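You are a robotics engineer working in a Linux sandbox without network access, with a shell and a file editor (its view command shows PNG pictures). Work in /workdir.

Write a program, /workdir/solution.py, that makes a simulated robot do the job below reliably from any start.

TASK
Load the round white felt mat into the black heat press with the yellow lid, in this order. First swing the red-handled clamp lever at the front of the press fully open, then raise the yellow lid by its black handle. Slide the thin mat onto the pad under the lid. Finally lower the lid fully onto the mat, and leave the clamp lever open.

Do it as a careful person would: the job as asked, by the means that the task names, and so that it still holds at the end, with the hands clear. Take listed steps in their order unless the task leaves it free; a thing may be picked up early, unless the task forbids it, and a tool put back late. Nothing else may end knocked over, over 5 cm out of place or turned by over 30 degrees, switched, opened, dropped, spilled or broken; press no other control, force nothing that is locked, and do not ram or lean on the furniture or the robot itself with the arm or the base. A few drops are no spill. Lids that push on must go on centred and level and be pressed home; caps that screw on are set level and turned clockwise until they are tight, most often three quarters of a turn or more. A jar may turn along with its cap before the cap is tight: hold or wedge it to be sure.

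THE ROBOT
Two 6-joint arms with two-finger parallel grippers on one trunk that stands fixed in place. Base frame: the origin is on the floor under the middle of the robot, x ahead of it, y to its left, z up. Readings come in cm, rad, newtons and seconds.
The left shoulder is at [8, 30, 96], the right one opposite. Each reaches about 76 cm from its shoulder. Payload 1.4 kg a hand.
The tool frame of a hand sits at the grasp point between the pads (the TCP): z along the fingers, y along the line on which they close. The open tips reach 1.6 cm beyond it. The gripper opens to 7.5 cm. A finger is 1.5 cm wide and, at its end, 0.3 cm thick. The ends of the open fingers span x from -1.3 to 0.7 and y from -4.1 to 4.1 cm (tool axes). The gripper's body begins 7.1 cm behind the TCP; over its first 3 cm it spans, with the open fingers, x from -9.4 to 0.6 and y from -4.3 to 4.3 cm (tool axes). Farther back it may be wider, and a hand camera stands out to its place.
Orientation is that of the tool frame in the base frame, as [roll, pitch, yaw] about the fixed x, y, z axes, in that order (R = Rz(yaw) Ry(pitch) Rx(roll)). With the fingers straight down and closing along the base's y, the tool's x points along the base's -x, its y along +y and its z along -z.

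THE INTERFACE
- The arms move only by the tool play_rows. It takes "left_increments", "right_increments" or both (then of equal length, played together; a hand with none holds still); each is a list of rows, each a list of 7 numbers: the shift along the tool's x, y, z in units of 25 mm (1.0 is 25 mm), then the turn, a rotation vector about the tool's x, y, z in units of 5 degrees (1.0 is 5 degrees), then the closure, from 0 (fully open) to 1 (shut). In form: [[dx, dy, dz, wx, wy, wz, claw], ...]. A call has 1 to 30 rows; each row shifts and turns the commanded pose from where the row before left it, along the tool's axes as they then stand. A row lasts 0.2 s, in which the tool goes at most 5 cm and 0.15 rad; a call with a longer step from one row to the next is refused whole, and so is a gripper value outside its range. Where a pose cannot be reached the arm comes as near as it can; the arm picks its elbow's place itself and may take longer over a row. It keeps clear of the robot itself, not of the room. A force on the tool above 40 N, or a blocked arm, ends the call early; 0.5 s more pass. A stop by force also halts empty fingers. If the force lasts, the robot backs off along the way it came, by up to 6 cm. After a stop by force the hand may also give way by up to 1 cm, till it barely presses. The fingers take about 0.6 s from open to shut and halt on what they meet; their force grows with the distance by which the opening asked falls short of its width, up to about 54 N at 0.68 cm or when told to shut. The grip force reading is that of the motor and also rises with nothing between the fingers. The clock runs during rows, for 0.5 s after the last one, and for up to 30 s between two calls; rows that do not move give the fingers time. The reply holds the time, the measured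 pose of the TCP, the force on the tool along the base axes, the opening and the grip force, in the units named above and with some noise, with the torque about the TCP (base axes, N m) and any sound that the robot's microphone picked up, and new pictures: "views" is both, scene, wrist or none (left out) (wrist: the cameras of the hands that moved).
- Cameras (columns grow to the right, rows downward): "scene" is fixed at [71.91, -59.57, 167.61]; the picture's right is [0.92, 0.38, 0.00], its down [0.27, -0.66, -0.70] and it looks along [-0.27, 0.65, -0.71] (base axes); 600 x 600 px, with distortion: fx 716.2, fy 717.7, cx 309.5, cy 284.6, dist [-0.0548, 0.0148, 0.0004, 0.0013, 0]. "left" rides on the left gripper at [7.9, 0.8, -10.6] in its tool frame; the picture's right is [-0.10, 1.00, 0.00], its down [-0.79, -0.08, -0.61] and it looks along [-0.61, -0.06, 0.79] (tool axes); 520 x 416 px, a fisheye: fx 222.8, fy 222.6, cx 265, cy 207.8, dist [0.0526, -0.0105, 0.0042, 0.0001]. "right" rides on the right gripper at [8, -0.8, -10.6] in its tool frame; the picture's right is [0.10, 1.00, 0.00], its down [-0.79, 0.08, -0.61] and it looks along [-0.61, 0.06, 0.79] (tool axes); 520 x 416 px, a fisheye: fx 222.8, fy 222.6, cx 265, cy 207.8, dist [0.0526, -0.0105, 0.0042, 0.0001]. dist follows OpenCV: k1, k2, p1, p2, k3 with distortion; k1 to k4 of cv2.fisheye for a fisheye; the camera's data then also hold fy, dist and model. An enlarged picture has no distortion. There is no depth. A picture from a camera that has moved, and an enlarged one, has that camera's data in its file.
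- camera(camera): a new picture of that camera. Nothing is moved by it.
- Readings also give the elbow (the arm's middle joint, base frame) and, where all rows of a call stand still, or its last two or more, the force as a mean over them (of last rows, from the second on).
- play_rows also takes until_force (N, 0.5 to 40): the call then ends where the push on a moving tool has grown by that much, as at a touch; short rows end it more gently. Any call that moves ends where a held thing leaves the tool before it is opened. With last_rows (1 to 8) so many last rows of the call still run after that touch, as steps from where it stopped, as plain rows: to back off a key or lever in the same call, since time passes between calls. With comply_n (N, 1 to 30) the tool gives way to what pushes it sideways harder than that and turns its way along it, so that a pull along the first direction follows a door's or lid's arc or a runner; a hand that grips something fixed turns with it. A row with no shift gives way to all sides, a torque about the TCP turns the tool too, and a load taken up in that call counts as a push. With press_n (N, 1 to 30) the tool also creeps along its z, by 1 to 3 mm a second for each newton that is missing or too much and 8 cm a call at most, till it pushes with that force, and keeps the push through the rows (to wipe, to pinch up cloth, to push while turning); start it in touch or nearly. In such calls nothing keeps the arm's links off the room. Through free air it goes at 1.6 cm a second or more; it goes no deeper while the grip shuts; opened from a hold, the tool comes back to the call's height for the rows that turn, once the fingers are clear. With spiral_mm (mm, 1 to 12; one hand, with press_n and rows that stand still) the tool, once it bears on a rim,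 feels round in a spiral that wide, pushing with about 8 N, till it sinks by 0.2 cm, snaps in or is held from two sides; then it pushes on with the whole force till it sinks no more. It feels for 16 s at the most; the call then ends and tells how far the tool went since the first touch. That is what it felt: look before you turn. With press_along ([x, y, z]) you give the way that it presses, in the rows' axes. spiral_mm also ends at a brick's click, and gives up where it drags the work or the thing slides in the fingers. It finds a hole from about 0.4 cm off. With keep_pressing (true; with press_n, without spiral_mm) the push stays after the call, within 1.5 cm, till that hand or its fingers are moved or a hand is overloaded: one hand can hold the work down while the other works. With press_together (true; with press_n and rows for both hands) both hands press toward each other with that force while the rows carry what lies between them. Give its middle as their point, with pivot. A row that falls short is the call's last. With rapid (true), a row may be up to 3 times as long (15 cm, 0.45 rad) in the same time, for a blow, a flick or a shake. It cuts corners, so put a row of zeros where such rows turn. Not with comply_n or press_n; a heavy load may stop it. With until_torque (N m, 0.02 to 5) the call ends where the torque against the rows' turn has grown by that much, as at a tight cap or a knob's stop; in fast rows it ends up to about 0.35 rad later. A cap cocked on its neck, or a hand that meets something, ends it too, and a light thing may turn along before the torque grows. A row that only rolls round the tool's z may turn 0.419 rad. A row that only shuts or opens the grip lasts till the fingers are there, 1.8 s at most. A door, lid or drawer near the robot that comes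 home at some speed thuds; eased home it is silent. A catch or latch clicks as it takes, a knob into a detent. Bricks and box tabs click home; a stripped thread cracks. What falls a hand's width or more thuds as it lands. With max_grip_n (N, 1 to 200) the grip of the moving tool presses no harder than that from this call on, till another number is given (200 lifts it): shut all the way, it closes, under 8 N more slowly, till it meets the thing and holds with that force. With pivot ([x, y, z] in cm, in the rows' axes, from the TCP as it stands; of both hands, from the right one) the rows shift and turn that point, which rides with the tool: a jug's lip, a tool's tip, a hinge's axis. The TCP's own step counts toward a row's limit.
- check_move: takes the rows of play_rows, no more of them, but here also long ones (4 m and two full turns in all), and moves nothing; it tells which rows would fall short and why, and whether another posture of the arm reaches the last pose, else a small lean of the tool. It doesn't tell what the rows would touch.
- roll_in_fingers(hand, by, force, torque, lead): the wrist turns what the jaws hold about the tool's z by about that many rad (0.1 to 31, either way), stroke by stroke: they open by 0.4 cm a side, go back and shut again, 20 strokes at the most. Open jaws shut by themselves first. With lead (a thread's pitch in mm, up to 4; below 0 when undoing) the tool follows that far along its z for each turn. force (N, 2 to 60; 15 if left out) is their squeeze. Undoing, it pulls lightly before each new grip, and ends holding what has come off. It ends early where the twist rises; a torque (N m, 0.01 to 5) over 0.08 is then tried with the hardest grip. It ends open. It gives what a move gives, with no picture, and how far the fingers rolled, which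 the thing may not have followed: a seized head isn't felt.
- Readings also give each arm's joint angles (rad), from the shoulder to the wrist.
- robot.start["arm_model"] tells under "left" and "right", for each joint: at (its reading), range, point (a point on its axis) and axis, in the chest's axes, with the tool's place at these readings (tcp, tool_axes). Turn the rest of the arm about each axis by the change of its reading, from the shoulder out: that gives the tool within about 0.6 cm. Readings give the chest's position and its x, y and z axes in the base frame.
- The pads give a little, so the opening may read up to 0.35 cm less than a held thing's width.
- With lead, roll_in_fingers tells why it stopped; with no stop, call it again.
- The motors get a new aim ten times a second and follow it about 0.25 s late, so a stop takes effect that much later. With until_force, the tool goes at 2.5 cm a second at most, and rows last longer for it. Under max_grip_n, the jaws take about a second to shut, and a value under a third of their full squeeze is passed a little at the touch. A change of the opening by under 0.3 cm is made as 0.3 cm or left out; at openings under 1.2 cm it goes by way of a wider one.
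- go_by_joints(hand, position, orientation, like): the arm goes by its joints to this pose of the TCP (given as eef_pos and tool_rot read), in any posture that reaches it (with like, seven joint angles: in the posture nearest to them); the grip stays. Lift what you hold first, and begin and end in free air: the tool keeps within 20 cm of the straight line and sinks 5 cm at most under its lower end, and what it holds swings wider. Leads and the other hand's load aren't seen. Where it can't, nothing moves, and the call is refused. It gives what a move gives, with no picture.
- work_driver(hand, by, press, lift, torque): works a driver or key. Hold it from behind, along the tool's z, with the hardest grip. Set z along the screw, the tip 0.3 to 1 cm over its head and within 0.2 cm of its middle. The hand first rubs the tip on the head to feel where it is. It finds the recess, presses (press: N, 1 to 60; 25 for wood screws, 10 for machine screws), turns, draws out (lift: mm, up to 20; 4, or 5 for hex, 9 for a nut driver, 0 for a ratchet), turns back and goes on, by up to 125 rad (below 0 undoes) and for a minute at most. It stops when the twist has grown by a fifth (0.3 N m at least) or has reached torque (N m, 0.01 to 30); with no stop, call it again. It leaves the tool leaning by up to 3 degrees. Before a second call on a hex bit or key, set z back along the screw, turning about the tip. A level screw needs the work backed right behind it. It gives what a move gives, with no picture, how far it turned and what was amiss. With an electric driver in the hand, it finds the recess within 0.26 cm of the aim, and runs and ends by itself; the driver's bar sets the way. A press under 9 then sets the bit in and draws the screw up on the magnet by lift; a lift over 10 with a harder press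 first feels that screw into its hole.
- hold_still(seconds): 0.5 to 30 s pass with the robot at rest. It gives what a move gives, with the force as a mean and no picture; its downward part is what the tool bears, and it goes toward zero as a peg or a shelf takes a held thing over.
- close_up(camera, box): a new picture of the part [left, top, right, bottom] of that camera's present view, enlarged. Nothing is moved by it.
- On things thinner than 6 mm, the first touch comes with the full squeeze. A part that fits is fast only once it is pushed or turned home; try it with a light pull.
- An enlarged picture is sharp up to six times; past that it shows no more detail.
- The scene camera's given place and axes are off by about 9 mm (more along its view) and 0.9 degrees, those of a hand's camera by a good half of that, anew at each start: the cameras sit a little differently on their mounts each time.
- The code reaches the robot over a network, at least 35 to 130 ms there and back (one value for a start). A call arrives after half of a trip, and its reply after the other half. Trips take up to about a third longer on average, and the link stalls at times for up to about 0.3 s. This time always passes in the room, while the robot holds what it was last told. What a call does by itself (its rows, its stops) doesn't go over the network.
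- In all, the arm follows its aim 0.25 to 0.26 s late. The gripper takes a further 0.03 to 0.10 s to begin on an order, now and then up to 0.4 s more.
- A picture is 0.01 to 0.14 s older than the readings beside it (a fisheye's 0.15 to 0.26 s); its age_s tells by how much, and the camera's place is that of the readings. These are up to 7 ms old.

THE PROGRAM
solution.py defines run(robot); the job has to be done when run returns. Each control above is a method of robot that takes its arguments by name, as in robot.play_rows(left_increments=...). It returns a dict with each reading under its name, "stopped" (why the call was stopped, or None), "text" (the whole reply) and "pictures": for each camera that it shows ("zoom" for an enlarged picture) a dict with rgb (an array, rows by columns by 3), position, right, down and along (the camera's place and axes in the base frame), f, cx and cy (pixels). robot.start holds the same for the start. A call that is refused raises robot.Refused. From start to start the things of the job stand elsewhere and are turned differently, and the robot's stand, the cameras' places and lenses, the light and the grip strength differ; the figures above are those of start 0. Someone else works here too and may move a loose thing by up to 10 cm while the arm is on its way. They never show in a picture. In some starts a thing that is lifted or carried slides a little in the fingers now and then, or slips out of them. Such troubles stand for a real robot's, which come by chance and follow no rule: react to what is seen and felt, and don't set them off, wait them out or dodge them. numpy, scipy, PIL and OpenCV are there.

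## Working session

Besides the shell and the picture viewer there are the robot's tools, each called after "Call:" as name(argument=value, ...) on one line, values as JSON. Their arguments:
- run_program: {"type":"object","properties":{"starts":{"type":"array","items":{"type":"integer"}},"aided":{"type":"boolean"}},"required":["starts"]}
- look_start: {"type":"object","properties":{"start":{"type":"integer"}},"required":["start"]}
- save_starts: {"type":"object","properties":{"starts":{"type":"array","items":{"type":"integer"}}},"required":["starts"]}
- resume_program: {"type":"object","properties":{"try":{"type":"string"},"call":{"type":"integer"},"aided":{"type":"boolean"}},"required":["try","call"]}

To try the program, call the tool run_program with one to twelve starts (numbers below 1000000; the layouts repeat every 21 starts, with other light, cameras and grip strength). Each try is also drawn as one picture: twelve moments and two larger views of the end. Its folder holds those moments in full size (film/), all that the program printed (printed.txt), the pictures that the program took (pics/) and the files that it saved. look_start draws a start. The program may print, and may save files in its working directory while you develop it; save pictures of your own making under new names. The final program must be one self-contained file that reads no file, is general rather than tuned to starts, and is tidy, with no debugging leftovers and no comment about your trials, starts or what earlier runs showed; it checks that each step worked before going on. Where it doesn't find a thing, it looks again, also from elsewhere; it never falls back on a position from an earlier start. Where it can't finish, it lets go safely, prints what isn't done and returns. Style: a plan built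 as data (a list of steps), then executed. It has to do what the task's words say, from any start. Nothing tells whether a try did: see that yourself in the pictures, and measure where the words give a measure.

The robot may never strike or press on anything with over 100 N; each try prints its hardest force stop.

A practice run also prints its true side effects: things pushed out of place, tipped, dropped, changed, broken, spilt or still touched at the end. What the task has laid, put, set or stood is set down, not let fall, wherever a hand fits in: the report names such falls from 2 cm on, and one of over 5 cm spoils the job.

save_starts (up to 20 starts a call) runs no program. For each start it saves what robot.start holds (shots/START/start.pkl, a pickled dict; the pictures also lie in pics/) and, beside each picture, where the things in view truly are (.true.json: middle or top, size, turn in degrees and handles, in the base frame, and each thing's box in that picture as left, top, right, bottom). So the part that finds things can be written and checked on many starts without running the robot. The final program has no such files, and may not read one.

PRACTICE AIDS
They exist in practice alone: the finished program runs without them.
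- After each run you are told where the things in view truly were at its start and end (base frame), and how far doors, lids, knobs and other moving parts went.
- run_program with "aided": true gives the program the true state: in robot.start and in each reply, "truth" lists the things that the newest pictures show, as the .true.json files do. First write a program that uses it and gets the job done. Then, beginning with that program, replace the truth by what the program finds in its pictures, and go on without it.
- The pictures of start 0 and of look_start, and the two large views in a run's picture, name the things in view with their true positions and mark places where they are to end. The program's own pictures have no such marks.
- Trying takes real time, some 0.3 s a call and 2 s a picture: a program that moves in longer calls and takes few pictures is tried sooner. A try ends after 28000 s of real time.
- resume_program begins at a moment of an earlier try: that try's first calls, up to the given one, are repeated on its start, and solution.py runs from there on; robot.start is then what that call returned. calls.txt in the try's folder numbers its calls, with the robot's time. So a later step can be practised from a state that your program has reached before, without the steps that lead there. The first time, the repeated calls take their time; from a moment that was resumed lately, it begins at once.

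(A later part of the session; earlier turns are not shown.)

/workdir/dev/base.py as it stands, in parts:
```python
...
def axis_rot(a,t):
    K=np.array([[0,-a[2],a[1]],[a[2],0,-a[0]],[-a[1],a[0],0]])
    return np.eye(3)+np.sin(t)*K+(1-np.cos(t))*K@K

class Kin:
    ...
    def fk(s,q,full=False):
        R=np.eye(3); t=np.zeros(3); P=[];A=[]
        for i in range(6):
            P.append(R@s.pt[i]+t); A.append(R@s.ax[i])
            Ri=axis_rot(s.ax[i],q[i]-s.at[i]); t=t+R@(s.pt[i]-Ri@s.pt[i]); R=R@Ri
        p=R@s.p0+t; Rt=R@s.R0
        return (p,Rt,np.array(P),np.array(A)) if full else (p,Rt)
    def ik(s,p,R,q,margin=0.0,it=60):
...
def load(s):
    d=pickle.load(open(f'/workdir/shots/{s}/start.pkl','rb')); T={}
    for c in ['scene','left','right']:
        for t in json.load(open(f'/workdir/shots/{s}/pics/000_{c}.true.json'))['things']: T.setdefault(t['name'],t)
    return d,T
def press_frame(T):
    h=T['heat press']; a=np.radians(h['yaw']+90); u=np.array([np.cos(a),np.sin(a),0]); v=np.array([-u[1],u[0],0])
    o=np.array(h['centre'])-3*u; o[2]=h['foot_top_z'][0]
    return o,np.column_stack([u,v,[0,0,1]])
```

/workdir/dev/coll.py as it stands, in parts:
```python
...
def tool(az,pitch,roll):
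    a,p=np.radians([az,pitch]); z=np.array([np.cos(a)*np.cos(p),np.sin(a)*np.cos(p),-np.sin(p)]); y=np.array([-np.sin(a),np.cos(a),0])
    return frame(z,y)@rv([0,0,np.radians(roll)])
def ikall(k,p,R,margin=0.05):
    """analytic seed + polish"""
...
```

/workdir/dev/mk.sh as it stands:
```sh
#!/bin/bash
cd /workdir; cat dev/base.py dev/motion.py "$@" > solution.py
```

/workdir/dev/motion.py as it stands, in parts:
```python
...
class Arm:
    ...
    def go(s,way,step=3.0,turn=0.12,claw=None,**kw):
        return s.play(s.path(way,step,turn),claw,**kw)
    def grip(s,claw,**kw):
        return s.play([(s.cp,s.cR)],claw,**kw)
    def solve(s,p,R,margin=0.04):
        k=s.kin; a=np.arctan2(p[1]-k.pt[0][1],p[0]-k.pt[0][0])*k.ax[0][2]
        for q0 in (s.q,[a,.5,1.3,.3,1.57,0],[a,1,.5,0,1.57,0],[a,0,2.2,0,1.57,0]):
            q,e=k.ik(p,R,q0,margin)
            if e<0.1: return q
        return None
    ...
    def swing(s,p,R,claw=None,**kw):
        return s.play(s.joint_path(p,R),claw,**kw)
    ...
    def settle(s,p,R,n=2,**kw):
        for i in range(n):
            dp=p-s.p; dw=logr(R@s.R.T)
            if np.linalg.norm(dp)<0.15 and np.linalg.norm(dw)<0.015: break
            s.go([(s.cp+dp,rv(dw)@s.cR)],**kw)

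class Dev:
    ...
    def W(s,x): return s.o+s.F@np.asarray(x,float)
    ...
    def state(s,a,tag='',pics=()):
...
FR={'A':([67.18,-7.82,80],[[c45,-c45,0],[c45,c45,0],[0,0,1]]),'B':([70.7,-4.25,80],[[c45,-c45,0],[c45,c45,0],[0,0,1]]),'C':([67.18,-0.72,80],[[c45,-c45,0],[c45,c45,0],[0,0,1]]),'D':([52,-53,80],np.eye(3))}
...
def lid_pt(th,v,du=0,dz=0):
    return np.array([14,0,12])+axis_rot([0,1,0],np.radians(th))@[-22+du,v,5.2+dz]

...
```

View /workdir/m.png

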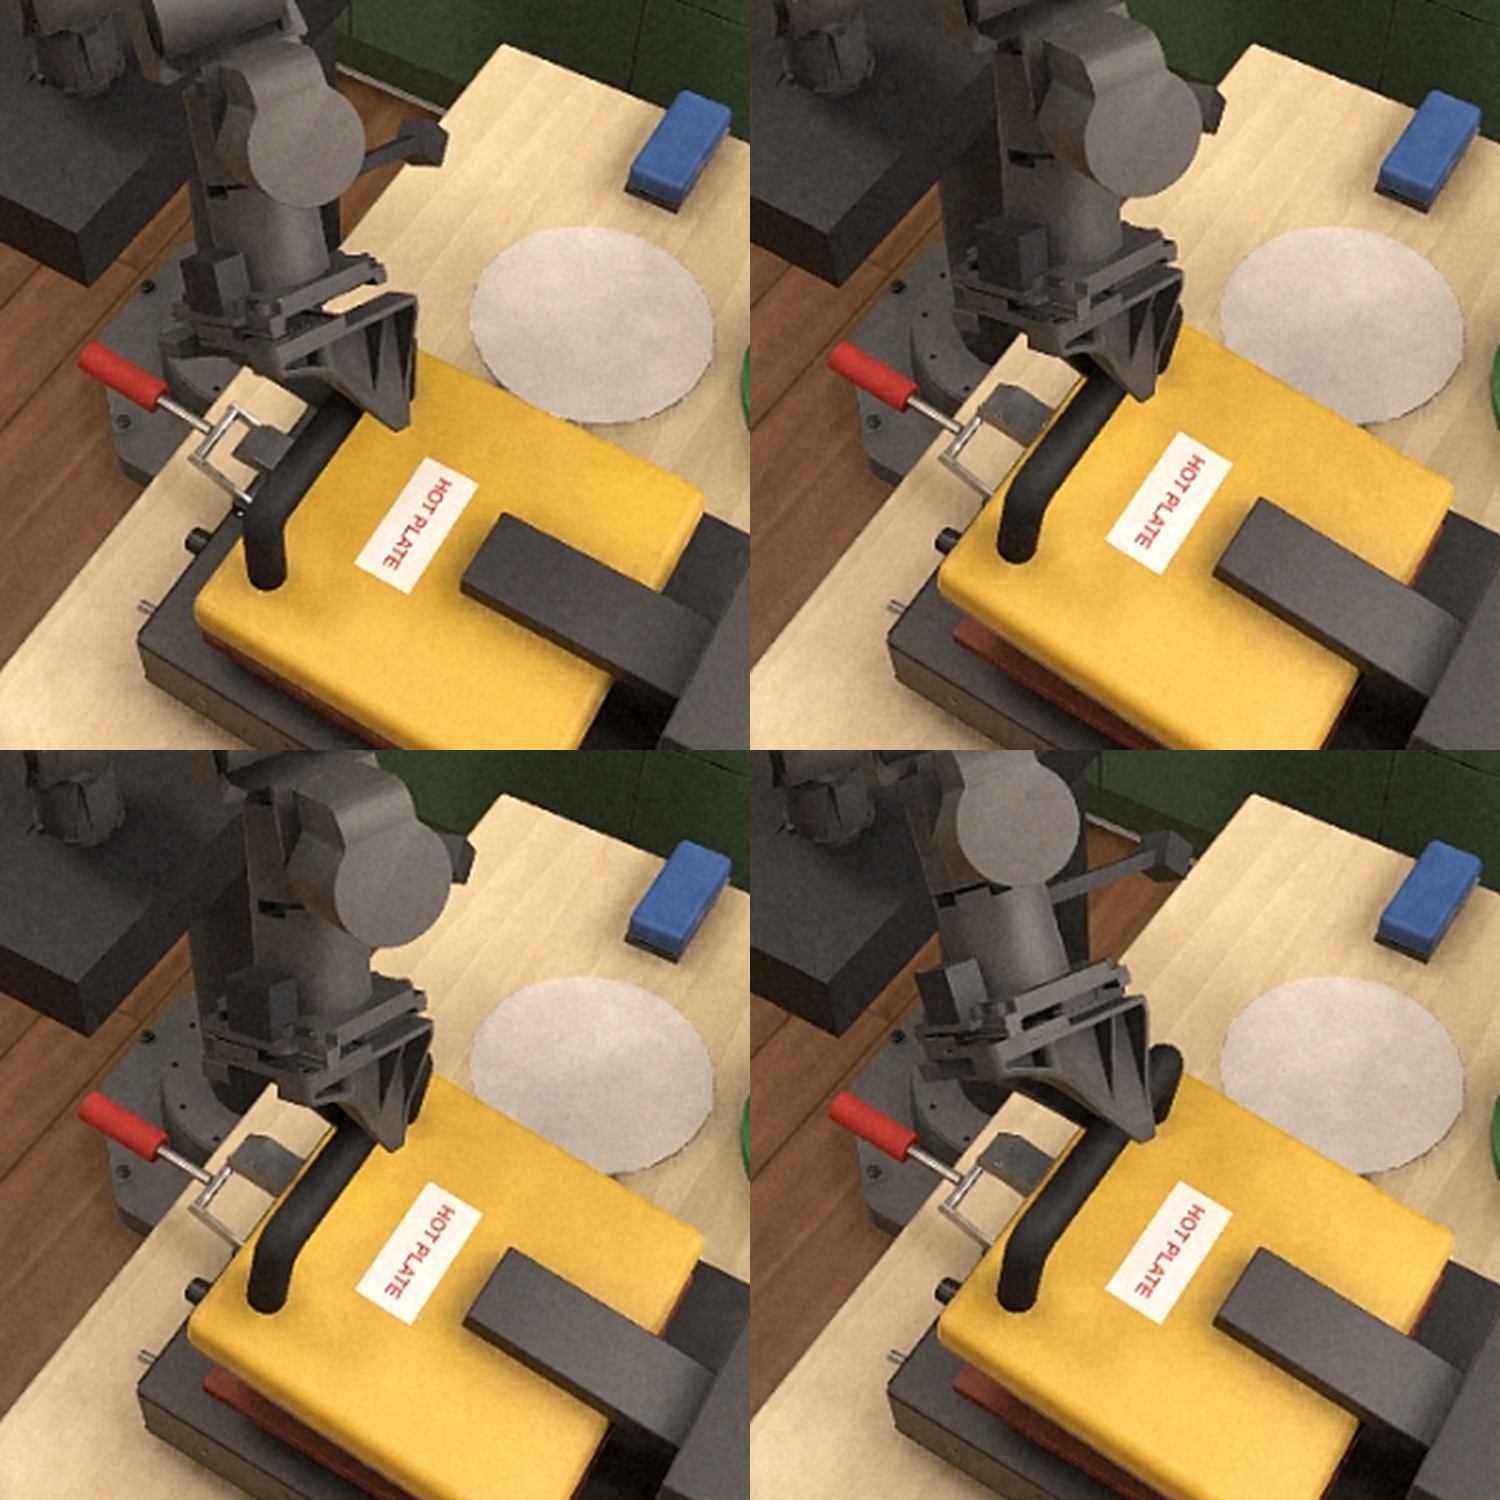

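```bash
cd /workdir/dev; cat > s_lid3.py <<'E'
from coll import *
np.set_printoptions(precision=2,suppress=True,linewidth=160)
Ry=lambda d: axis_rot([0,1,0],np.radians(d))
d,T=load(9); o,F=press_frame(T); k=Kin(d,'right')
def Q(th,p):
    R=Ry(p)@tool(-25,0,90); x=np.array([14,0,12])+Ry(th)@[-22,3,5.2]
    return ikall(k,o+F@x,F@R,0.02)
for th,p in ((2,75),(2,60),(2,45),(10,70),(10,55),(24,55),(36,50)):
  for r in (1,0,-0.5,-1,-1.5):
    q=Q(th,p); dq=(Q(th+1,p+r)-q)*57.3
    pp,RR,P,A=k.fk(q,True); J=np.vstack([np.cross(A,pp-P).T/100,A.T])
    t=np.radians(th+13.3); tg=F@[np.sin(t),0,np.cos(t)]
    fr=np.array([0.8,1,1,.25,.25,.2])*np.sign(dq)
    w=np.linalg.solve(J.T,J[:3].T@(26*tg)+fr)
    print(th,p,r,'dq',dq,'read',w[:3].round(0),np.linalg.norm(w[:3]).round(1),'tau',(J[:3].T@(26*tg)).round(1))
E
python3 s_lid3.py
```

```text
2 75 1 dq [ 0.26  1.05 -2.51  2.37  0.51  0.06] read [17. -1. 30.] 34.4 tau [  1.4 -10.2  -9.9  -3.5  -0.4   0.6]
2 75 0 dq [ 0.07  0.22 -1.15  0.95  0.03  0.07] read [17. -1. 30.] 34.4 tau [  1.4 -10.2  -9.9  -3.5  -0.4   0.6]
2 75 -0.5 dq [-0.02 -0.19 -0.48  0.24 -0.21  0.07] read [ 7. -2. 30.] 31.0 tau [  1.4 -10.2  -9.9  -3.5  -0.4   0.6]
2 75 -1 dq [-0.12 -0.59  0.19 -0.47 -0.46  0.08] read [-3.  2. 20.] 20.5 tau [  1.4 -10.2  -9.9  -3.5  -0.4   0.6]
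2 75 -1.5 dq [-0.22 -0.99  0.85 -1.18 -0.7   0.09] read [-3.  2. 20.] 20.5 tau [  1.4 -10.2  -9.9  -3.5  -0.4   0.6]
2 60 1 dq [ 0.3   0.7  -2.14  2.3   0.57 -0.06] read [15. -2. 29.] 32.6 tau [  1.4 -10.2 -11.1  -4.6  -0.8   0.8]
2 60 0 dq [ 0.09  0.09 -0.97  0.89  0.05  0.07] read [16. -1. 29.] 32.8 tau [  1.4 -10.2 -11.1  -4.6  -0.8   0.8]
2 60 -0.5 dq [-0.02 -0.21 -0.39  0.19 -0.21  0.14] read [ 6. -2. 30.] 30.7 tau [  1.4 -10.2 -11.1  -4.6  -0.8   0.8]
2 60 -1 dq [-0.12 -0.51  0.19 -0.52 -0.47  0.21] read [-1.  2. 21.] 21.4 tau [  1.4 -10.2 -11.1  -4.6  -0.8   0.8]
2 60 -1.5 dq [-0.23 -0.8   0.77 -1.23 -0.73  0.28] read [-1.  2. 21.] 21.4 tau [  1.4 -10.2 -11.1  -4.6  -0.8   0.8]
2 45 1 dq [ 0.31  0.29 -1.87  2.42  0.59 -0.21] read [15. -2. 28.] 31.5 tau [  1.4 -10.2 -11.8  -5.3  -1.1   1. ]
2 45 0 dq [ 0.11 -0.06 -0.84  0.91  0.08  0.07] read [ 9.  3. 30.] 31.7 tau [  1.4 -10.2 -11.8  -5.3  -1.1   1. ]
2 45 -0.5 dq [ 0.   -0.23 -0.33  0.14 -0.17  0.21] read [ 8.  2. 30.] 31.4 tau [  1.4 -10.2 -11.8  -5.3  -1.1   1. ]
2 45 -1 dq [-0.1  -0.39  0.18 -0.63 -0.42  0.36] read [-1.  2. 22.] 22.4 tau [  1.4 -10.2 -11.8  -5.3  -1.1   1. ]
2 45 -1.5 dq [-0.2  -0.55  0.69 -1.4  -0.67  0.5 ] read [-1.  2. 22.] 22.4 tau [  1.4 -10.2 -11.8  -5.3  -1.1   1. ]
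10 70 1 dq [ 0.3   1.24 -2.76  2.43  0.54  0.05] read [20. -1. 30.] 35.8 tau [  2.1  -9.6 -10.3  -4.5  -0.8   0.8]
10 70 0 dq [ 0.11  0.4  -1.33  0.96  0.05  0.1 ] read [20. -1. 30.] 35.8 tau [  2.1  -9.6 -10.3  -4.5  -0.8   0.8]
10 70 -0.5 dq [ 0.01 -0.01 -0.63  0.23 -0.19  0.13] read [13.  2. 29.] 31.6 tau [  2.1  -9.6 -10.3  -4.5  -0.8   0.8]
10 70 -1 dq [-0.08 -0.43  0.07 -0.5  -0.43  0.15] read [ 1.  2. 18.] 18.4 tau [  2.1  -9.6 -10.3  -4.5  -0.8   0.8]
10 70 -1.5 dq [-0.18 -0.83  0.77 -1.23 -0.68  0.18] read [ 1.  2. 18.] 18.4 tau [  2.1  -9.6 -10.3  -4.5  -0.8   0.8]
10 55 1 dq [ 0.33  0.85 -2.29  2.3   0.59 -0.08] read [18. -2. 28.] 33.8 tau [  2.1  -9.6 -11.5  -5.3  -1.1   1. ]
10 55 0 dq [ 0.13  0.24 -1.09  0.85  0.09  0.1 ] read [19. -1. 28.] 34.0 tau [  2.1  -9.6 -11.5  -5.3  -1.1   1. ]
10 55 -0.5 dq [ 0.03 -0.05 -0.49  0.13 -0.16  0.19] read [12.  2. 29.] 31.2 tau [  2.1  -9.6 -11.5  -5.3  -1.1   1. ]
10 55 -1 dq [-0.07 -0.35  0.1  -0.6  -0.42  0.28] read [ 2.  2. 20.] 19.7 tau [  2.1  -9.6 -11.5  -5.3  -1.1   1. ]
10 55 -1.5 dq [-0.17 -0.63  0.7  -1.32 -0.67  0.38] read [ 2.  2. 20.] 19.7 tau [  2.1  -9.6 -11.5  -5.3  -1.1   1. ]
24 55 1 dq [ 0.35  1.34 -2.87  2.41  0.58 -0.04] read [25. -2. 27.] 36.4 tau [  3.2  -7.9 -10.5  -5.8  -1.4   1.1]
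24 55 0 dq [ 0.18  0.58 -1.41  0.84  0.12  0.13] read [25. -1. 27.] 36.7 tau [  3.2  -7.9 -10.5  -5.8  -1.4   1.1]
24 55 -0.5 dq [ 0.09  0.21 -0.68  0.06 -0.11  0.22] read [25. -2. 27.] 36.4 tau [  3.2  -7.9 -10.5  -5.8  -1.4   1.1]
24 55 -1 dq [ 0.   -0.16  0.04 -0.72 -0.34  0.31] read [ 9.  6. 15.] 18.0 tau [  3.2  -7.9 -10.5  -5.8  -1.4   1.1]
24 55 -1.5 dq [-0.09 -0.53  0.75 -1.5  -0.58  0.41] read [ 7.  2. 15.] 16.2 tau [  3.2  -7.9 -10.5  -5.8  -1.4   1.1]
36 50 1 dq [ 0.35  1.65 -3.34  2.58  0.55 -0.07] read [29. -2. 24.] 38.2 tau [ 3.9 -5.7 -9.1 -6.  -1.5  1.1]
36 50 0 dq [ 0.2   0.8  -1.61  0.83  0.14  0.14] read [30. -1. 24.] 38.5 tau [ 3.9 -5.7 -9.1 -6.  -1.5  1.1]
36 50 -0.5 dq [ 0.12  0.38 -0.76 -0.04 -0.06  0.25] read [29. -2. 22.] 36.4 tau [ 3.9 -5.7 -9.1 -6.  -1.5  1.1]
36 50 -1 dq [ 0.05 -0.03  0.07 -0.9  -0.27  0.36] read [12.  6. 10.] 16.3 tau [ 3.9 -5.7 -9.1 -6.  -1.5  1.1]
36 50 -1.5 dq [-0.02 -0.43  0.9  -1.76 -0.48  0.47] read [10.  2. 10.] 14.0 tau [ 3.9 -5.7 -9.1 -6.  -1.5  1.1]
```

```bash
cd /workdir; cat > dev/e8.py <<'E'
HINGE=np.array([14,0,12.])
K=np.array([80,80,80,17,17,14.]); FRIC=np.array([0.8,1,1,.25,.25,.2])
def Ry(d): return axis_rot([0,1,0],np.radians(d))
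def run(robot):
    D=Dev(robot,*FR['D']); a=Arm(robot,'right'); st=lambda t,p=():D.state(a,t,p)
    def lp(th,pitch,v=3,back=0,az=-25):
        R=D.F@Ry(pitch)@tool(az,0,90)
        return D.W(lid_pt(th,v))-back*R[:,2],R
    def tang(th):
        t=np.radians(th+13.3); return D.F@[np.sin(t),0,np.cos(t)]
    a.go([(a.cp+D.F@[0,0,10],a.cR)],claw=0.35)
    th=0
    for p0,p1,th1,F in ((76,54,18,30),(66,44,36,29),(56,40,48,26),(48,46,56,22)):
        P=lp(th,p0,back=3.5); a.swing(*P); a.settle(*P); st('pre')
        P=lp(th,p0,back=-0.5); a.go([P],step=1.5); a.settle(*P); st('at',['scene'])
        a.grip(1,max_grip_n=200); st('grip')
        ths=np.linspace(th,th1,25); qs=[]
        for t in ths:
            q,e=a.kin.ik(*lp(t,p0+(p1-p0)*(t-th)/(th1-th),back=-0.5),qs[-1] if qs else a.q,0.03); qs.append(q)
        dq=np.gradient(qs,np.radians(ths),axis=0); cmd=[]
        for t,q,d in zip(ths,qs,dq):
            pp,RR,Pj,A=a.kin.fk(q,True)
            cmd.append(q+((np.cross(A,pp-Pj)/100)@(F*tang(t))+FRIC*np.tanh(d/0.15))/K)
        ramp=[a.kin.fk(qs[0]+(cmd[0]-qs[0])*g) for g in np.linspace(0,1,13)[1:]]
        for i in range(1,25,8):
            a.go(ramp+[a.kin.fk(q) for q in cmd[i:i+8]],step=3); st('lift %.0f'%ths[i+7],['scene'])
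            ramp=[]
            print('    F',np.linalg.norm(a.f).round(1),'tang',(a.f@tang(D.T['heat press lid']['now'])).round(1),'T',D.F.T@a.last['right_torque'],'tau',(cmd[i+7]-a.q)*K)
            if a.last['stopped']: break
        stopped=a.last['stopped']
        a.go([(a.p,a.R)],step=3); st('relax',['scene'])
        a.grip(0.35); a.go([(a.p-3.5*a.R[:,2],a.R)])
        if D.T['heat press lid']['now']<th+3: break
        th=D.T['heat press lid']['now']
E
dev/mk.sh dev/e8.py
```

```text
(no output)
```

Call:
resume_program(try="008_start9", call=15, aided=true)

```text
start 9: the program ran to its end; ended at 35 s after 15 calls; force stops 0; side effects: none; picture: runs/021_start9/film.png
truly, at the start (base frame, cm): heat press clamp lever middle [37.6, -53.0, 95.8], turned to -0.0 degrees (shut 0.0, open 65.0); heat press lid middle [51.9, -53.0, 89.9], turned to -0.0 degrees (shut 0.0, open 65.0); felt slipmat middle [49.1, -27.2, 80.1], turned 89.0 degrees; heat press pad top [52.0, -53.0, 87.2], turned -90.0 degrees; heat press switch middle [36.8, -62.5, 83.1], turned to -18.0 degrees (shut -18.0, open 18.0); heat press temperature knob middle [37.0, -57.5, 83.7], turned to -0.0 degrees (shut -135.0, open 135.0); sprung clamp tongue middle [39.5, -53.0, 90.0], slid to 0.22 (shut 0.0, open 0.5); sponge middle [32.0, 54.8, 92.6]; side plate middle [54.0, 57.8, 92.0], turned 90.0 degrees; heat press middle [55.0, -53.0, 88.0], turned -90.0 degrees; board wiper middle [48.0, -10.0, 81.5], turned 90.0 degrees; top tea unit drawer middle [54.9, 67.5, 78.7], slid to 0.0 (shut 0.0, open 47.5); side plate middle [75.0, 57.8, 92.0], turned 90.0 degrees; slice of bread middle [75.1, 57.8, 92.3]
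truly, at the end (base frame, cm): heat press clamp lever middle [30.5, -53.0, 89.3], turned to 65.0 degrees (shut 0.0, open 65.0); heat press lid middle [51.9, -53.0, 90.4], turned to 1.8 degrees (shut 0.0, open 65.0); felt slipmat middle [49.1, -27.2, 80.1], turned 89.0 degrees; heat press pad top [52.0, -53.0, 87.2], turned -90.0 degrees; sprung clamp tongue middle [39.4, -53.0, 91.1], slid to -0.0 (shut 0.0, open 0.5); heat press temperature knob middle [37.0, -57.5, 83.7], turned to -0.0 degrees (shut -135.0, open 135.0); heat press middle [55.0, -53.0, 88.0], turned -90.0 degrees; heat press switch middle [36.8, -62.5, 83.1], turned to -18.0 degrees (shut -18.0, open 18.0); sponge middle [32.0, 54.8, 92.6]; side plate middle [54.0, 57.8, 92.0], turned 90.0 degrees; desk fan vanes middle [66.3, -23.0, 106.5], turned to 0.0 degrees (shut 0.0, open 180.0); desk fan speed dial middle [63.5, -23.0, 84.7], turned to 0.0 degrees (shut 0.0, open 120.0); desk fan middle [70.5, -23.0, 99.9], turned -90.0 degrees; board wiper middle [48.0, -10.0, 81.5], turned 90.0 degrees; top tea unit drawer middle [54.9, 67.5, 78.7], slid to 0.0 (shut 0.0, open 47.5); heat press plug middle [82.0, -65.0, 82.1], turned 90.0 degrees
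truly, parts that move: heat press clamp lever turns from 0 (shut) to 65 (open) degrees: -0 at the start, -0 to 65 on the way, 65 at the end; heat press lid turns from 0 (shut) to 65 (open) degrees: -0 at the start, -0 to 1.9 on the way, 1.8 at the end; heat press switch turns from -18 (shut) to 18 (open) degrees: -18 at the start, -18 to -18 on the way, -18 at the end; heat press temperature knob turns from -135 (shut) to 135 (open) degrees: -0 at the start, -0 to -0 on the way, -0 at the end; sprung clamp tongue slides from 0 (shut) to 5 (open) mm: 2.2 at the start, -0 to 2.2 on the way, -0 at the end; top tea unit drawer slides from 0 (shut) to 475 (open) mm: 0 at the start, 0 to 0 on the way, 0 at the end; desk fan vanes turns from 0 (shut) to 180 (open) degrees: 0 at the start, 0 to 0 on the way, 0 at the end; desk fan speed dial turns from 0 (shut) to 120 (open) degrees: 0 at the start, 0 to 0 on the way, 0 at the end
pre: t=24.8 p=[-8.52  4.34 20.34] cmd=[-8.52  4.41 19.76] dR=[-0.9 -0.5  0.6] gap=4.93 f=[-1.4  0.6 -1.1] q=[-0.44  0.26  1.48  1.    1.87  1.13] | lever=65.0 lid=-0.0  
at: t=27.5 p=[-7.86  2.71 16.35] cmd=[-7.83  2.83 15.68] dR=[-1.1 -0.2  0.5] gap=4.93 f=[-3.   1.6 -1.2] q=[-0.47  0.31  1.56  0.86  1.85  1.09] | lever=65.0 lid=-0.0  
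grip: t=28.7 p=[-7.99  2.73 16.31] cmd=[-7.83  2.83 15.68] dR=[-1.6  0.7  2.4] gap=2.16 f=[ 1.1 -0.3  0.8] q=[-0.47  0.31  1.56  0.86  1.85  1.06] | lever=65.0 lid=-0.0  
STOPPED stopped in row 16 (right hand): the arm was blocked; the commanded pose is now the measure 20
lift 6: t=32.4 p=[-7.71  2.92 17.11] cmd=[-7.71  2.92 17.11] dR=[0. 0. 0.] gap=2.16 f=[-1.4 -0.9 -4.2] q=[-0.47  0.29  1.56  0.85  1.84  1.05] | lever=65.0 lid=1.9  
    F 4.5 tang -4.4 T [-0.17 -0.42  0.01] tau [  0.02 -17.85  -7.59  -6.3   -1.86   1.86]
relax: t=33.2 p=[-7.7   2.93 17.08] cmd=[-7.71  2.92 17.11] dR=[0. 0. 0.] gap=2.16 f=[-1.1 -0.7 -1.8] q=[-0.47  0.3   1.56  0.85  1.84  1.05] | lever=65.0 lid=1.9
```

```bash
cd /workdir; ls; ls dev runs; cat dev/base.py; cat dev/motion.py
```

```text
dev
m.png
m0.png
m1.png
pics
runs
shots
solution.py
start0
summ.py
dev:
base.py
beam.py
coll.py
e1.py
e2.py
e3.py
e4.py
e5.py
e6.py
e7.py
e8.py
meas1.py
meas2.py
mk.sh
mont.py
motion.py
reach1.py
reach2.py
s_lid.py
s_lid2.py
s_lid3.py
s_pick.py
s_pick2.py
s_pick3.py
s_pick4.py
stiff.py

runs:
003_start1
004_start1
005_start1
006_start1
007_start1
008_start9
009_start9
010_start9
011_start1
012_start8
013_start8
014_start8
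015_start9
016_start9
017_start9
018_start9
019_start9
020_start9
021_start9
import numpy as np, cv2, pickle, json
from scipy.spatial.transform import Rotation as Rot

def unit(v):
    v=np.asarray(v,float); return v/np.linalg.norm(v)
def rv(v): return Rot.from_rotvec(np.asarray(v,float)).as_matrix()
def logr(R): return Rot.from_matrix(R).as_rotvec()
def rpy(a): return Rot.from_euler('xyz',a).as_matrix()
def to_rpy(R): return Rot.from_matrix(R).as_euler('xyz')
def frame(z,y):
    z=unit(z); y=unit(np.asarray(y,float)-z*np.dot(y,z)); return np.column_stack([np.cross(y,z),y,z])
def axis_rot(a,t):
    K=np.array([[0,-a[2],a[1]],[a[2],0,-a[0]],[-a[1],a[0],0]])
    return np.eye(3)+np.sin(t)*K+(1-np.cos(t))*K@K

class Kin:
    def __init__(s,start,side):
        m=start['arm_model'][side]; C=np.array(start['chest axes']).T; c=np.array(start['chest position'])
        k=[i for i,a in enumerate(m['axis']) if np.linalg.norm(a)>0.5]; s.k=k
        s.at=np.array(m['at'])[k]; s.lim=np.array(m['range'])[k]
        s.pt=np.array(m['point'])[k]@C.T+c; s.ax=np.array([unit(a) for a in np.array(m['axis'])[k]@C.T])
        s.p0=C@np.array(m['tcp'])+c; U,_,V=np.linalg.svd(C@np.array(m['tool_axes']).T); s.R0=U@V
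    def fk(s,q,full=False):
        R=np.eye(3); t=np.zeros(3); P=[];A=[]
        for i in range(6):
            P.append(R@s.pt[i]+t); A.append(R@s.ax[i])
            Ri=axis_rot(s.ax[i],q[i]-s.at[i]); t=t+R@(s.pt[i]-Ri@s.pt[i]); R=R@Ri
        p=R@s.p0+t; Rt=R@s.R0
        return (p,Rt,np.array(P),np.array(A)) if full else (p,Rt)
    def ik(s,p,R,q,margin=0.0,it=60):
        q=np.array(q,float); lo=s.lim[:,0]+margin; hi=s.lim[:,1]-margin
        for _ in range(it):
            pc,Rc,P,A=s.fk(q,True)
            e=np.r_[p-pc,20*logr(R@Rc.T)]
            if np.linalg.norm(e)<0.02: break
            J=np.vstack([np.cross(A,pc-P).T,20*A.T])
            d=J.T@np.linalg.solve(J@J.T+1.0*np.eye(6),e)
            q=np.clip(q+d*min(1,0.4/max(abs(d).max(),1e-9)),lo,hi)
        pc,Rc=s.fk(q)
        return q,np.linalg.norm(np.r_[p-pc,20*logr(R@Rc.T)])

class Cam:
    def __init__(s,d):
        s.rgb=d.get('rgb'); s.p=np.array(d['position'],float)
        U,_,V=np.linalg.svd(np.column_stack([d['right'],d['down'],d['along']])); s.R=U@V
        s.K=np.array([[d['f'],0,d['cx']],[0,d.get('fy',d['f']),d['cy']],[0,0,1.]])
        s.model=d.get('model'); s.dist=np.array(d.get('dist',[0,0,0,0,0]),float)
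    def proj(s,X):
        Y=(np.atleast_2d(X)-s.p)@s.R
        if s.model=='fisheye':
            r=np.hypot(Y[:,0],Y[:,1])+1e-12; t=np.arctan2(r,Y[:,2]); k=s.dist
            td=t*(1+k[0]*t**2+k[1]*t**4+k[2]*t**6+k[3]*t**8); xy=Y[:,:2]*(td/r)[:,None]
        else:
            x=Y[:,0]/Y[:,2]; y=Y[:,1]/Y[:,2]; r2=x*x+y*y; k1,k2,p1,p2,k3=s.dist
            g=1+k1*r2+k2*r2**2+k3*r2**3
            xy=np.c_[x*g+2*p1*x*y+p2*(r2+2*x*x),y*g+p1*(r2+2*y*y)+2*p2*x*y]
        return xy*[s.K[0,0],s.K[1,1]]+s.K[:2,2]
    def rays(s,uv):
        uv=np.atleast_2d(np.asarray(uv,float)); xy=(uv-s.K[:2,2])/[s.K[0,0],s.K[1,1]]
        if s.model=='fisheye':
            td=np.hypot(xy[:,0],xy[:,1])+1e-12; t=td.copy(); k=s.dist
            for _ in range(8): t=td/(1+k[0]*t**2+k[1]*t**4+k[2]*t**6+k[3]*t**8)
            Y=np.c_[xy*(np.sin(t)/td)[:,None],np.cos(t)]
        else:
            n=cv2.undistortPoints(uv.reshape(-1,1,2),s.K,s.dist).reshape(-1,2)
            Y=np.c_[n,np.ones(len(n))]; Y/=np.linalg.norm(Y,axis=1)[:,None]
        return Y@s.R.T
    def on_z(s,uv,z):
        r=s.rays(uv); return s.p+r*((z-s.p[2])/r[:,2])[:,None]

def load(s):
    d=pickle.load(open(f'/workdir/shots/{s}/start.pkl','rb')); T={}
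    for c in ['scene','left','right']:
        for t in json.load(open(f'/workdir/shots/{s}/pics/000_{c}.true.json'))['things']: T.setdefault(t['name'],t)
    return d,T
def press_frame(T):
    h=T['heat press']; a=np.radians(h['yaw']+90); u=np.array([np.cos(a),np.sin(a),0]); v=np.array([-u[1],u[0],0])
    o=np.array(h['centre'])-3*u; o[2]=h['foot_top_z'][0]
    return o,np.column_stack([u,v,[0,0,1]])

def tool(az,pitch,roll):
    a,p=np.radians([az,pitch]); z=np.array([np.cos(a)*np.cos(p),np.sin(a)*np.cos(p),-np.sin(p)]); y=np.array([-np.sin(a),np.cos(a),0])
    return frame(z,y)@rv([0,0,np.radians(roll)])

class Arm:
    def __init__(s,robot,side):
        s.robot=robot; s.side=side; s.kin=Kin(robot.start if 'arm_model' in robot.start else START0,side); s.read(robot.start)
        s.cp,s.cR=s.p.copy(),s.R.copy(); s.claw=float(np.clip(1-s.gap/7.5,0,1))
        s.q_cmd=s.q.copy()
    def read(s,r):
        s.last=r; k=s.side+'_'
        s.p=np.array(r[k+'eef_pos']); s.R=rpy(r[k+'tool_rot']); s.gap=r[k+'finger_gap']; s.f=np.array(r.get(k+'mean force',r[k+'force']))
        s.q=np.array(r[k+'joint angles'])[s.kin.k]; s.t=r['time_s']
    def play(s,poses,claw=None,**kw):
        if claw is not None: s.claw=claw
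        r=None
        for i in range(0,len(poses),30):
            rows=[]; p,R=s.cp,s.cR
            for pn,Rn in poses[i:i+30]:
                rows.append([float(x) for x in np.r_[R.T@(pn-p)/2.5,np.degrees(logr(R.T@Rn))/5,s.claw]]); p,R=pn,Rn
            k2=dict(kw)
            if i+30<len(poses): k2.pop('views',None)
            r=s.robot.play_rows(**{s.side+'_increments':rows},**k2); s.read(r); s.cp,s.cR=p,R
            if r['stopped']:
                print('STOPPED',r['stopped'][:90],len(rows)); s.cp,s.cR=s.p.copy(),s.R.copy(); break
        return r
    def path(s,way,step=3.0,turn=0.12):
        out=[]; p0,R0=s.cp,s.cR
        for p,R in way:
            w=logr(R0.T@R); n=max(1,int(np.ceil(max(np.linalg.norm(p-p0)/step,np.linalg.norm(w)/turn))))
            out+=[(p0+(p-p0)*i/n,R0@rv(w*i/n)) for i in range(1,n+1)]; p0,R0=p,R
        return out
    def go(s,way,step=3.0,turn=0.12,claw=None,**kw):
        return s.play(s.path(way,step,turn),claw,**kw)
    def grip(s,claw,**kw):
        return s.play([(s.cp,s.cR)],claw,**kw)
    def solve(s,p,R,margin=0.04):
        k=s.kin; a=np.arctan2(p[1]-k.pt[0][1],p[0]-k.pt[0][0])*k.ax[0][2]
        for q0 in (s.q,[a,.5,1.3,.3,1.57,0],[a,1,.5,0,1.57,0],[a,0,2.2,0,1.57,0]):
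            q,e=k.ik(p,R,q0,margin)
            if e<0.1: return q
        return None
    def joint_path(s,p,R):
        q0=s.solve(s.cp,s.cR,0.0); q1=s.solve(p,R)
        if q0 is None: q0=s.q
        assert q1 is not None,'unreachable'
        n=max(2,int(abs(q1-q0).max()/0.05))
        a=s.kin.fk(q0); dp=s.cp-a[0]; dw=logr(s.cR@a[1].T)
        fine=[]
        for t in np.linspace(0,1,4*n+1)[1:]:
            pp,RR=s.kin.fk(q0+(q1-q0)*t); fine.append((pp+dp*(1-t),rv(dw*(1-t))@RR))
        out=[]; last=(s.cp,s.cR)
        for i,f in enumerate(fine):
            if i==len(fine)-1: out.append((p,R)); break
            nx=fine[i+1]
            if np.linalg.norm(nx[0]-last[0])>3.5 or np.linalg.norm(logr(last[1].T@nx[1]))>0.13: out.append(f); last=f
        return out
    def swing(s,p,R,claw=None,**kw):
        return s.play(s.joint_path(p,R),claw,**kw)
    def loaded(s,p,R,f,q0=None):
        q,e=s.kin.ik(p,R,s.q if q0 is None else q0,0.03)
        if e>0.2: print('  short',round(e,2),q.round(2))
        pp,RR,P,A=s.kin.fk(q,True)
        q=np.clip(q+(np.cross(A,pp-P)/100)@f/np.array([80,80,80,17,17,14]),s.kin.lim[:,0]+0.01,s.kin.lim[:,1]-0.01)
        return s.kin.fk(q)
    def settle(s,p,R,n=2,**kw):
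        for i in range(n):
            dp=p-s.p; dw=logr(R@s.R.T)
            if np.linalg.norm(dp)<0.15 and np.linalg.norm(dw)<0.015: break
            s.go([(s.cp+dp,rv(dw)@s.cR)],**kw)

class Dev:
    def __init__(s,robot,o=None,F=None):
        s.robot=robot; s.showmat=False; s.T={}; s.upd(robot.start); s.log=[]
        if o is None: o,F=press_frame(s.T)
        s.o,s.F=np.array(o),np.array(F)
    def upd(s,r):
        for t in r.get('truth',[]) or []: s.T[t['name']]=t
    def W(s,x): return s.o+s.F@np.asarray(x,float)
    def L(s,x): return s.F.T@(np.asarray(x,float)-s.o)
    def pose(s,x,az,pitch,roll): return s.W(x),s.F@tool(az,pitch,roll)
    def state(s,a,tag='',pics=()):
        for c in pics:
            r=s.robot.camera(camera=c); s.upd(r)
            s.log.append(dict(tag=tag,cam=c,pic=r['pictures'][c],truth=dict(s.T),p=a.p,R=a.R,q=a.q,gap=a.gap)); pickle.dump(s.log,open('log.pkl','wb'))
        g=lambda n,k:s.T.get(n,{}).get(k)
        m=g('felt slipmat','centre')
        np.set_printoptions(precision=2,suppress=True)
        print(f'{tag}: t={a.t} p={s.L(a.p)} cmd={s.L(a.cp)} dR={np.degrees(s.F.T@logr(a.R@a.cR.T)).round(1)} gap={a.gap} f={(s.F.T@a.f).round(1)} q={a.q} | lever={g("heat press clamp lever","now")} lid={g("heat press lid","now")}',f'mat={s.L(m)} tilt={g("felt slipmat","tilt")} size={g("felt slipmat","size")}' if s.showmat and m is not None else '',a.last.get('sound',''))

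START0={'arm_model': {'left': {'at': [0.00559, 0.13509, 0.0, 2.06315, 0.94021, 1.57725, -0.00367], 'range': [[-2.58309, 3.01942], [-1.53589, 2.05949], [0.0, 0.0], [0.03491, 3.05433], [-1.53589, 1.53589], [0.03491, 3.10669], [-2.05949, 2.05949]], 'point': [[6.0, 30.0, -4.09], [8.0, 29.99, 0.0], [8.0, 29.99, 0.0], [11.56, 29.97, 26.16], [34.91, 29.83, 16.63], [38.89, 29.82, 9.25], [34.95, 29.86, 5.7]], 'axis': [[0.0, 0.0, -1.0], [0.0056, 1.0, 0.0], [0.0, 0.0, 0.0], [0.0056, 1.0, 0.0], [0.0056, 1.0, 0.0], [1.0, -0.0056, 0.0031], [-0.0031, -0.0064, 1.0]], 'slides': [False, False, False, False, False, False, False], 'tcp': [30.59, 29.98, -7.41], 'tool_axes': [[-1.0, 0.0093, -0.0031], [0.0093, 0.9999, 0.0064], [0.0031, 0.0064, -1.0]]}, 'right': {'at': [0.00471, 0.46461, 0.0, 1.62839, 1.04632, 1.57795, -0.00541], 'range': [[-2.58309, 3.01942], [-1.53589, 2.05949], [0.0, 0.0], [0.03491, 3.05433], [-1.53589, 1.53589], [0.03491, 3.10669], [-2.05949, 2.05949]], 'point': [[6.0, -30.0, -4.09], [8.0, -29.99, 0.0], [8.0, -29.99, 0.0], [19.83, -29.93, 23.6], [44.06, -29.82, 16.58], [48.02, -29.8, 9.19], [44.08, -29.84, 5.65]], 'axis': [[0.0, 0.0, 1.0], [-0.0047, 1.0, 0.0], [0.0, 0.0, 0.0], [-0.0047, 1.0, 0.0], [-0.0047, 1.0, 0.0], [-1.0, -0.0047, -0.0022], [0.0022, -0.0071, -1.0]], 'slides': [False, False, False, False, False, False, False], 'tcp': [39.71, -29.98, -7.46], 'tool_axes': [[-0.9999, -0.0102, -0.0021], [-0.0102, 0.9999, -0.0071], [0.0022, -0.0071, -1.0]]}}, 'chest axes': [[1.0, 0.0, 0.0], [0.0, 1.0, 0.0], [0.0, 0.0, 1.0]], 'chest position': [-0.0, -0.01, 95.99]}
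c45=np.sqrt(.5)
FR={'A':([67.18,-7.82,80],[[c45,-c45,0],[c45,c45,0],[0,0,1]]),'B':([70.7,-4.25,80],[[c45,-c45,0],[c45,c45,0],[0,0,1]]),'C':([67.18,-0.72,80],[[c45,-c45,0],[c45,c45,0],[0,0,1]]),'D':([52,-53,80],np.eye(3))}
def lever_pt(a,r=12.5):
    t=np.radians(11.8+a); return np.array([-12.8-r*np.sin(t),0,7+r*np.cos(t)])
def lid_pt(th,v,du=0,dz=0):
    return np.array([14,0,12])+axis_rot([0,1,0],np.radians(th))@[-22+du,v,5.2+dz]

def dense(a,poses,step=3.0,turn=0.12):
    return a.path(poses,step,turn)
def do_lever(D,a,az=0):
    st=lambda t,p=():D.state(a,t,p)
    a.go([(a.cp+[0,0,8],a.cR)])
    a.swing(*D.pose([-27,2,30],-15,45,0)); st('look',['right'])
    P=D.pose(lever_pt(0)+[-4,0,5],az,50,0); a.swing(*P); a.settle(*P); st('pre',['right'])
    P=D.pose(lever_pt(0),az,50,0); a.go([P],step=1.5); a.settle(*P); st('at')
    a.grip(1,max_grip_n=15)
    a.go([D.pose(lever_pt(x),az,50-x*0.2,0) for x in np.linspace(0,72,16)[1:]],step=1.5); st('pulled',['scene'])
    a.grip(0.3)
    a.go([(a.cp+D.F@[-4,0,6],a.cR)]); st('back',['right'])
```

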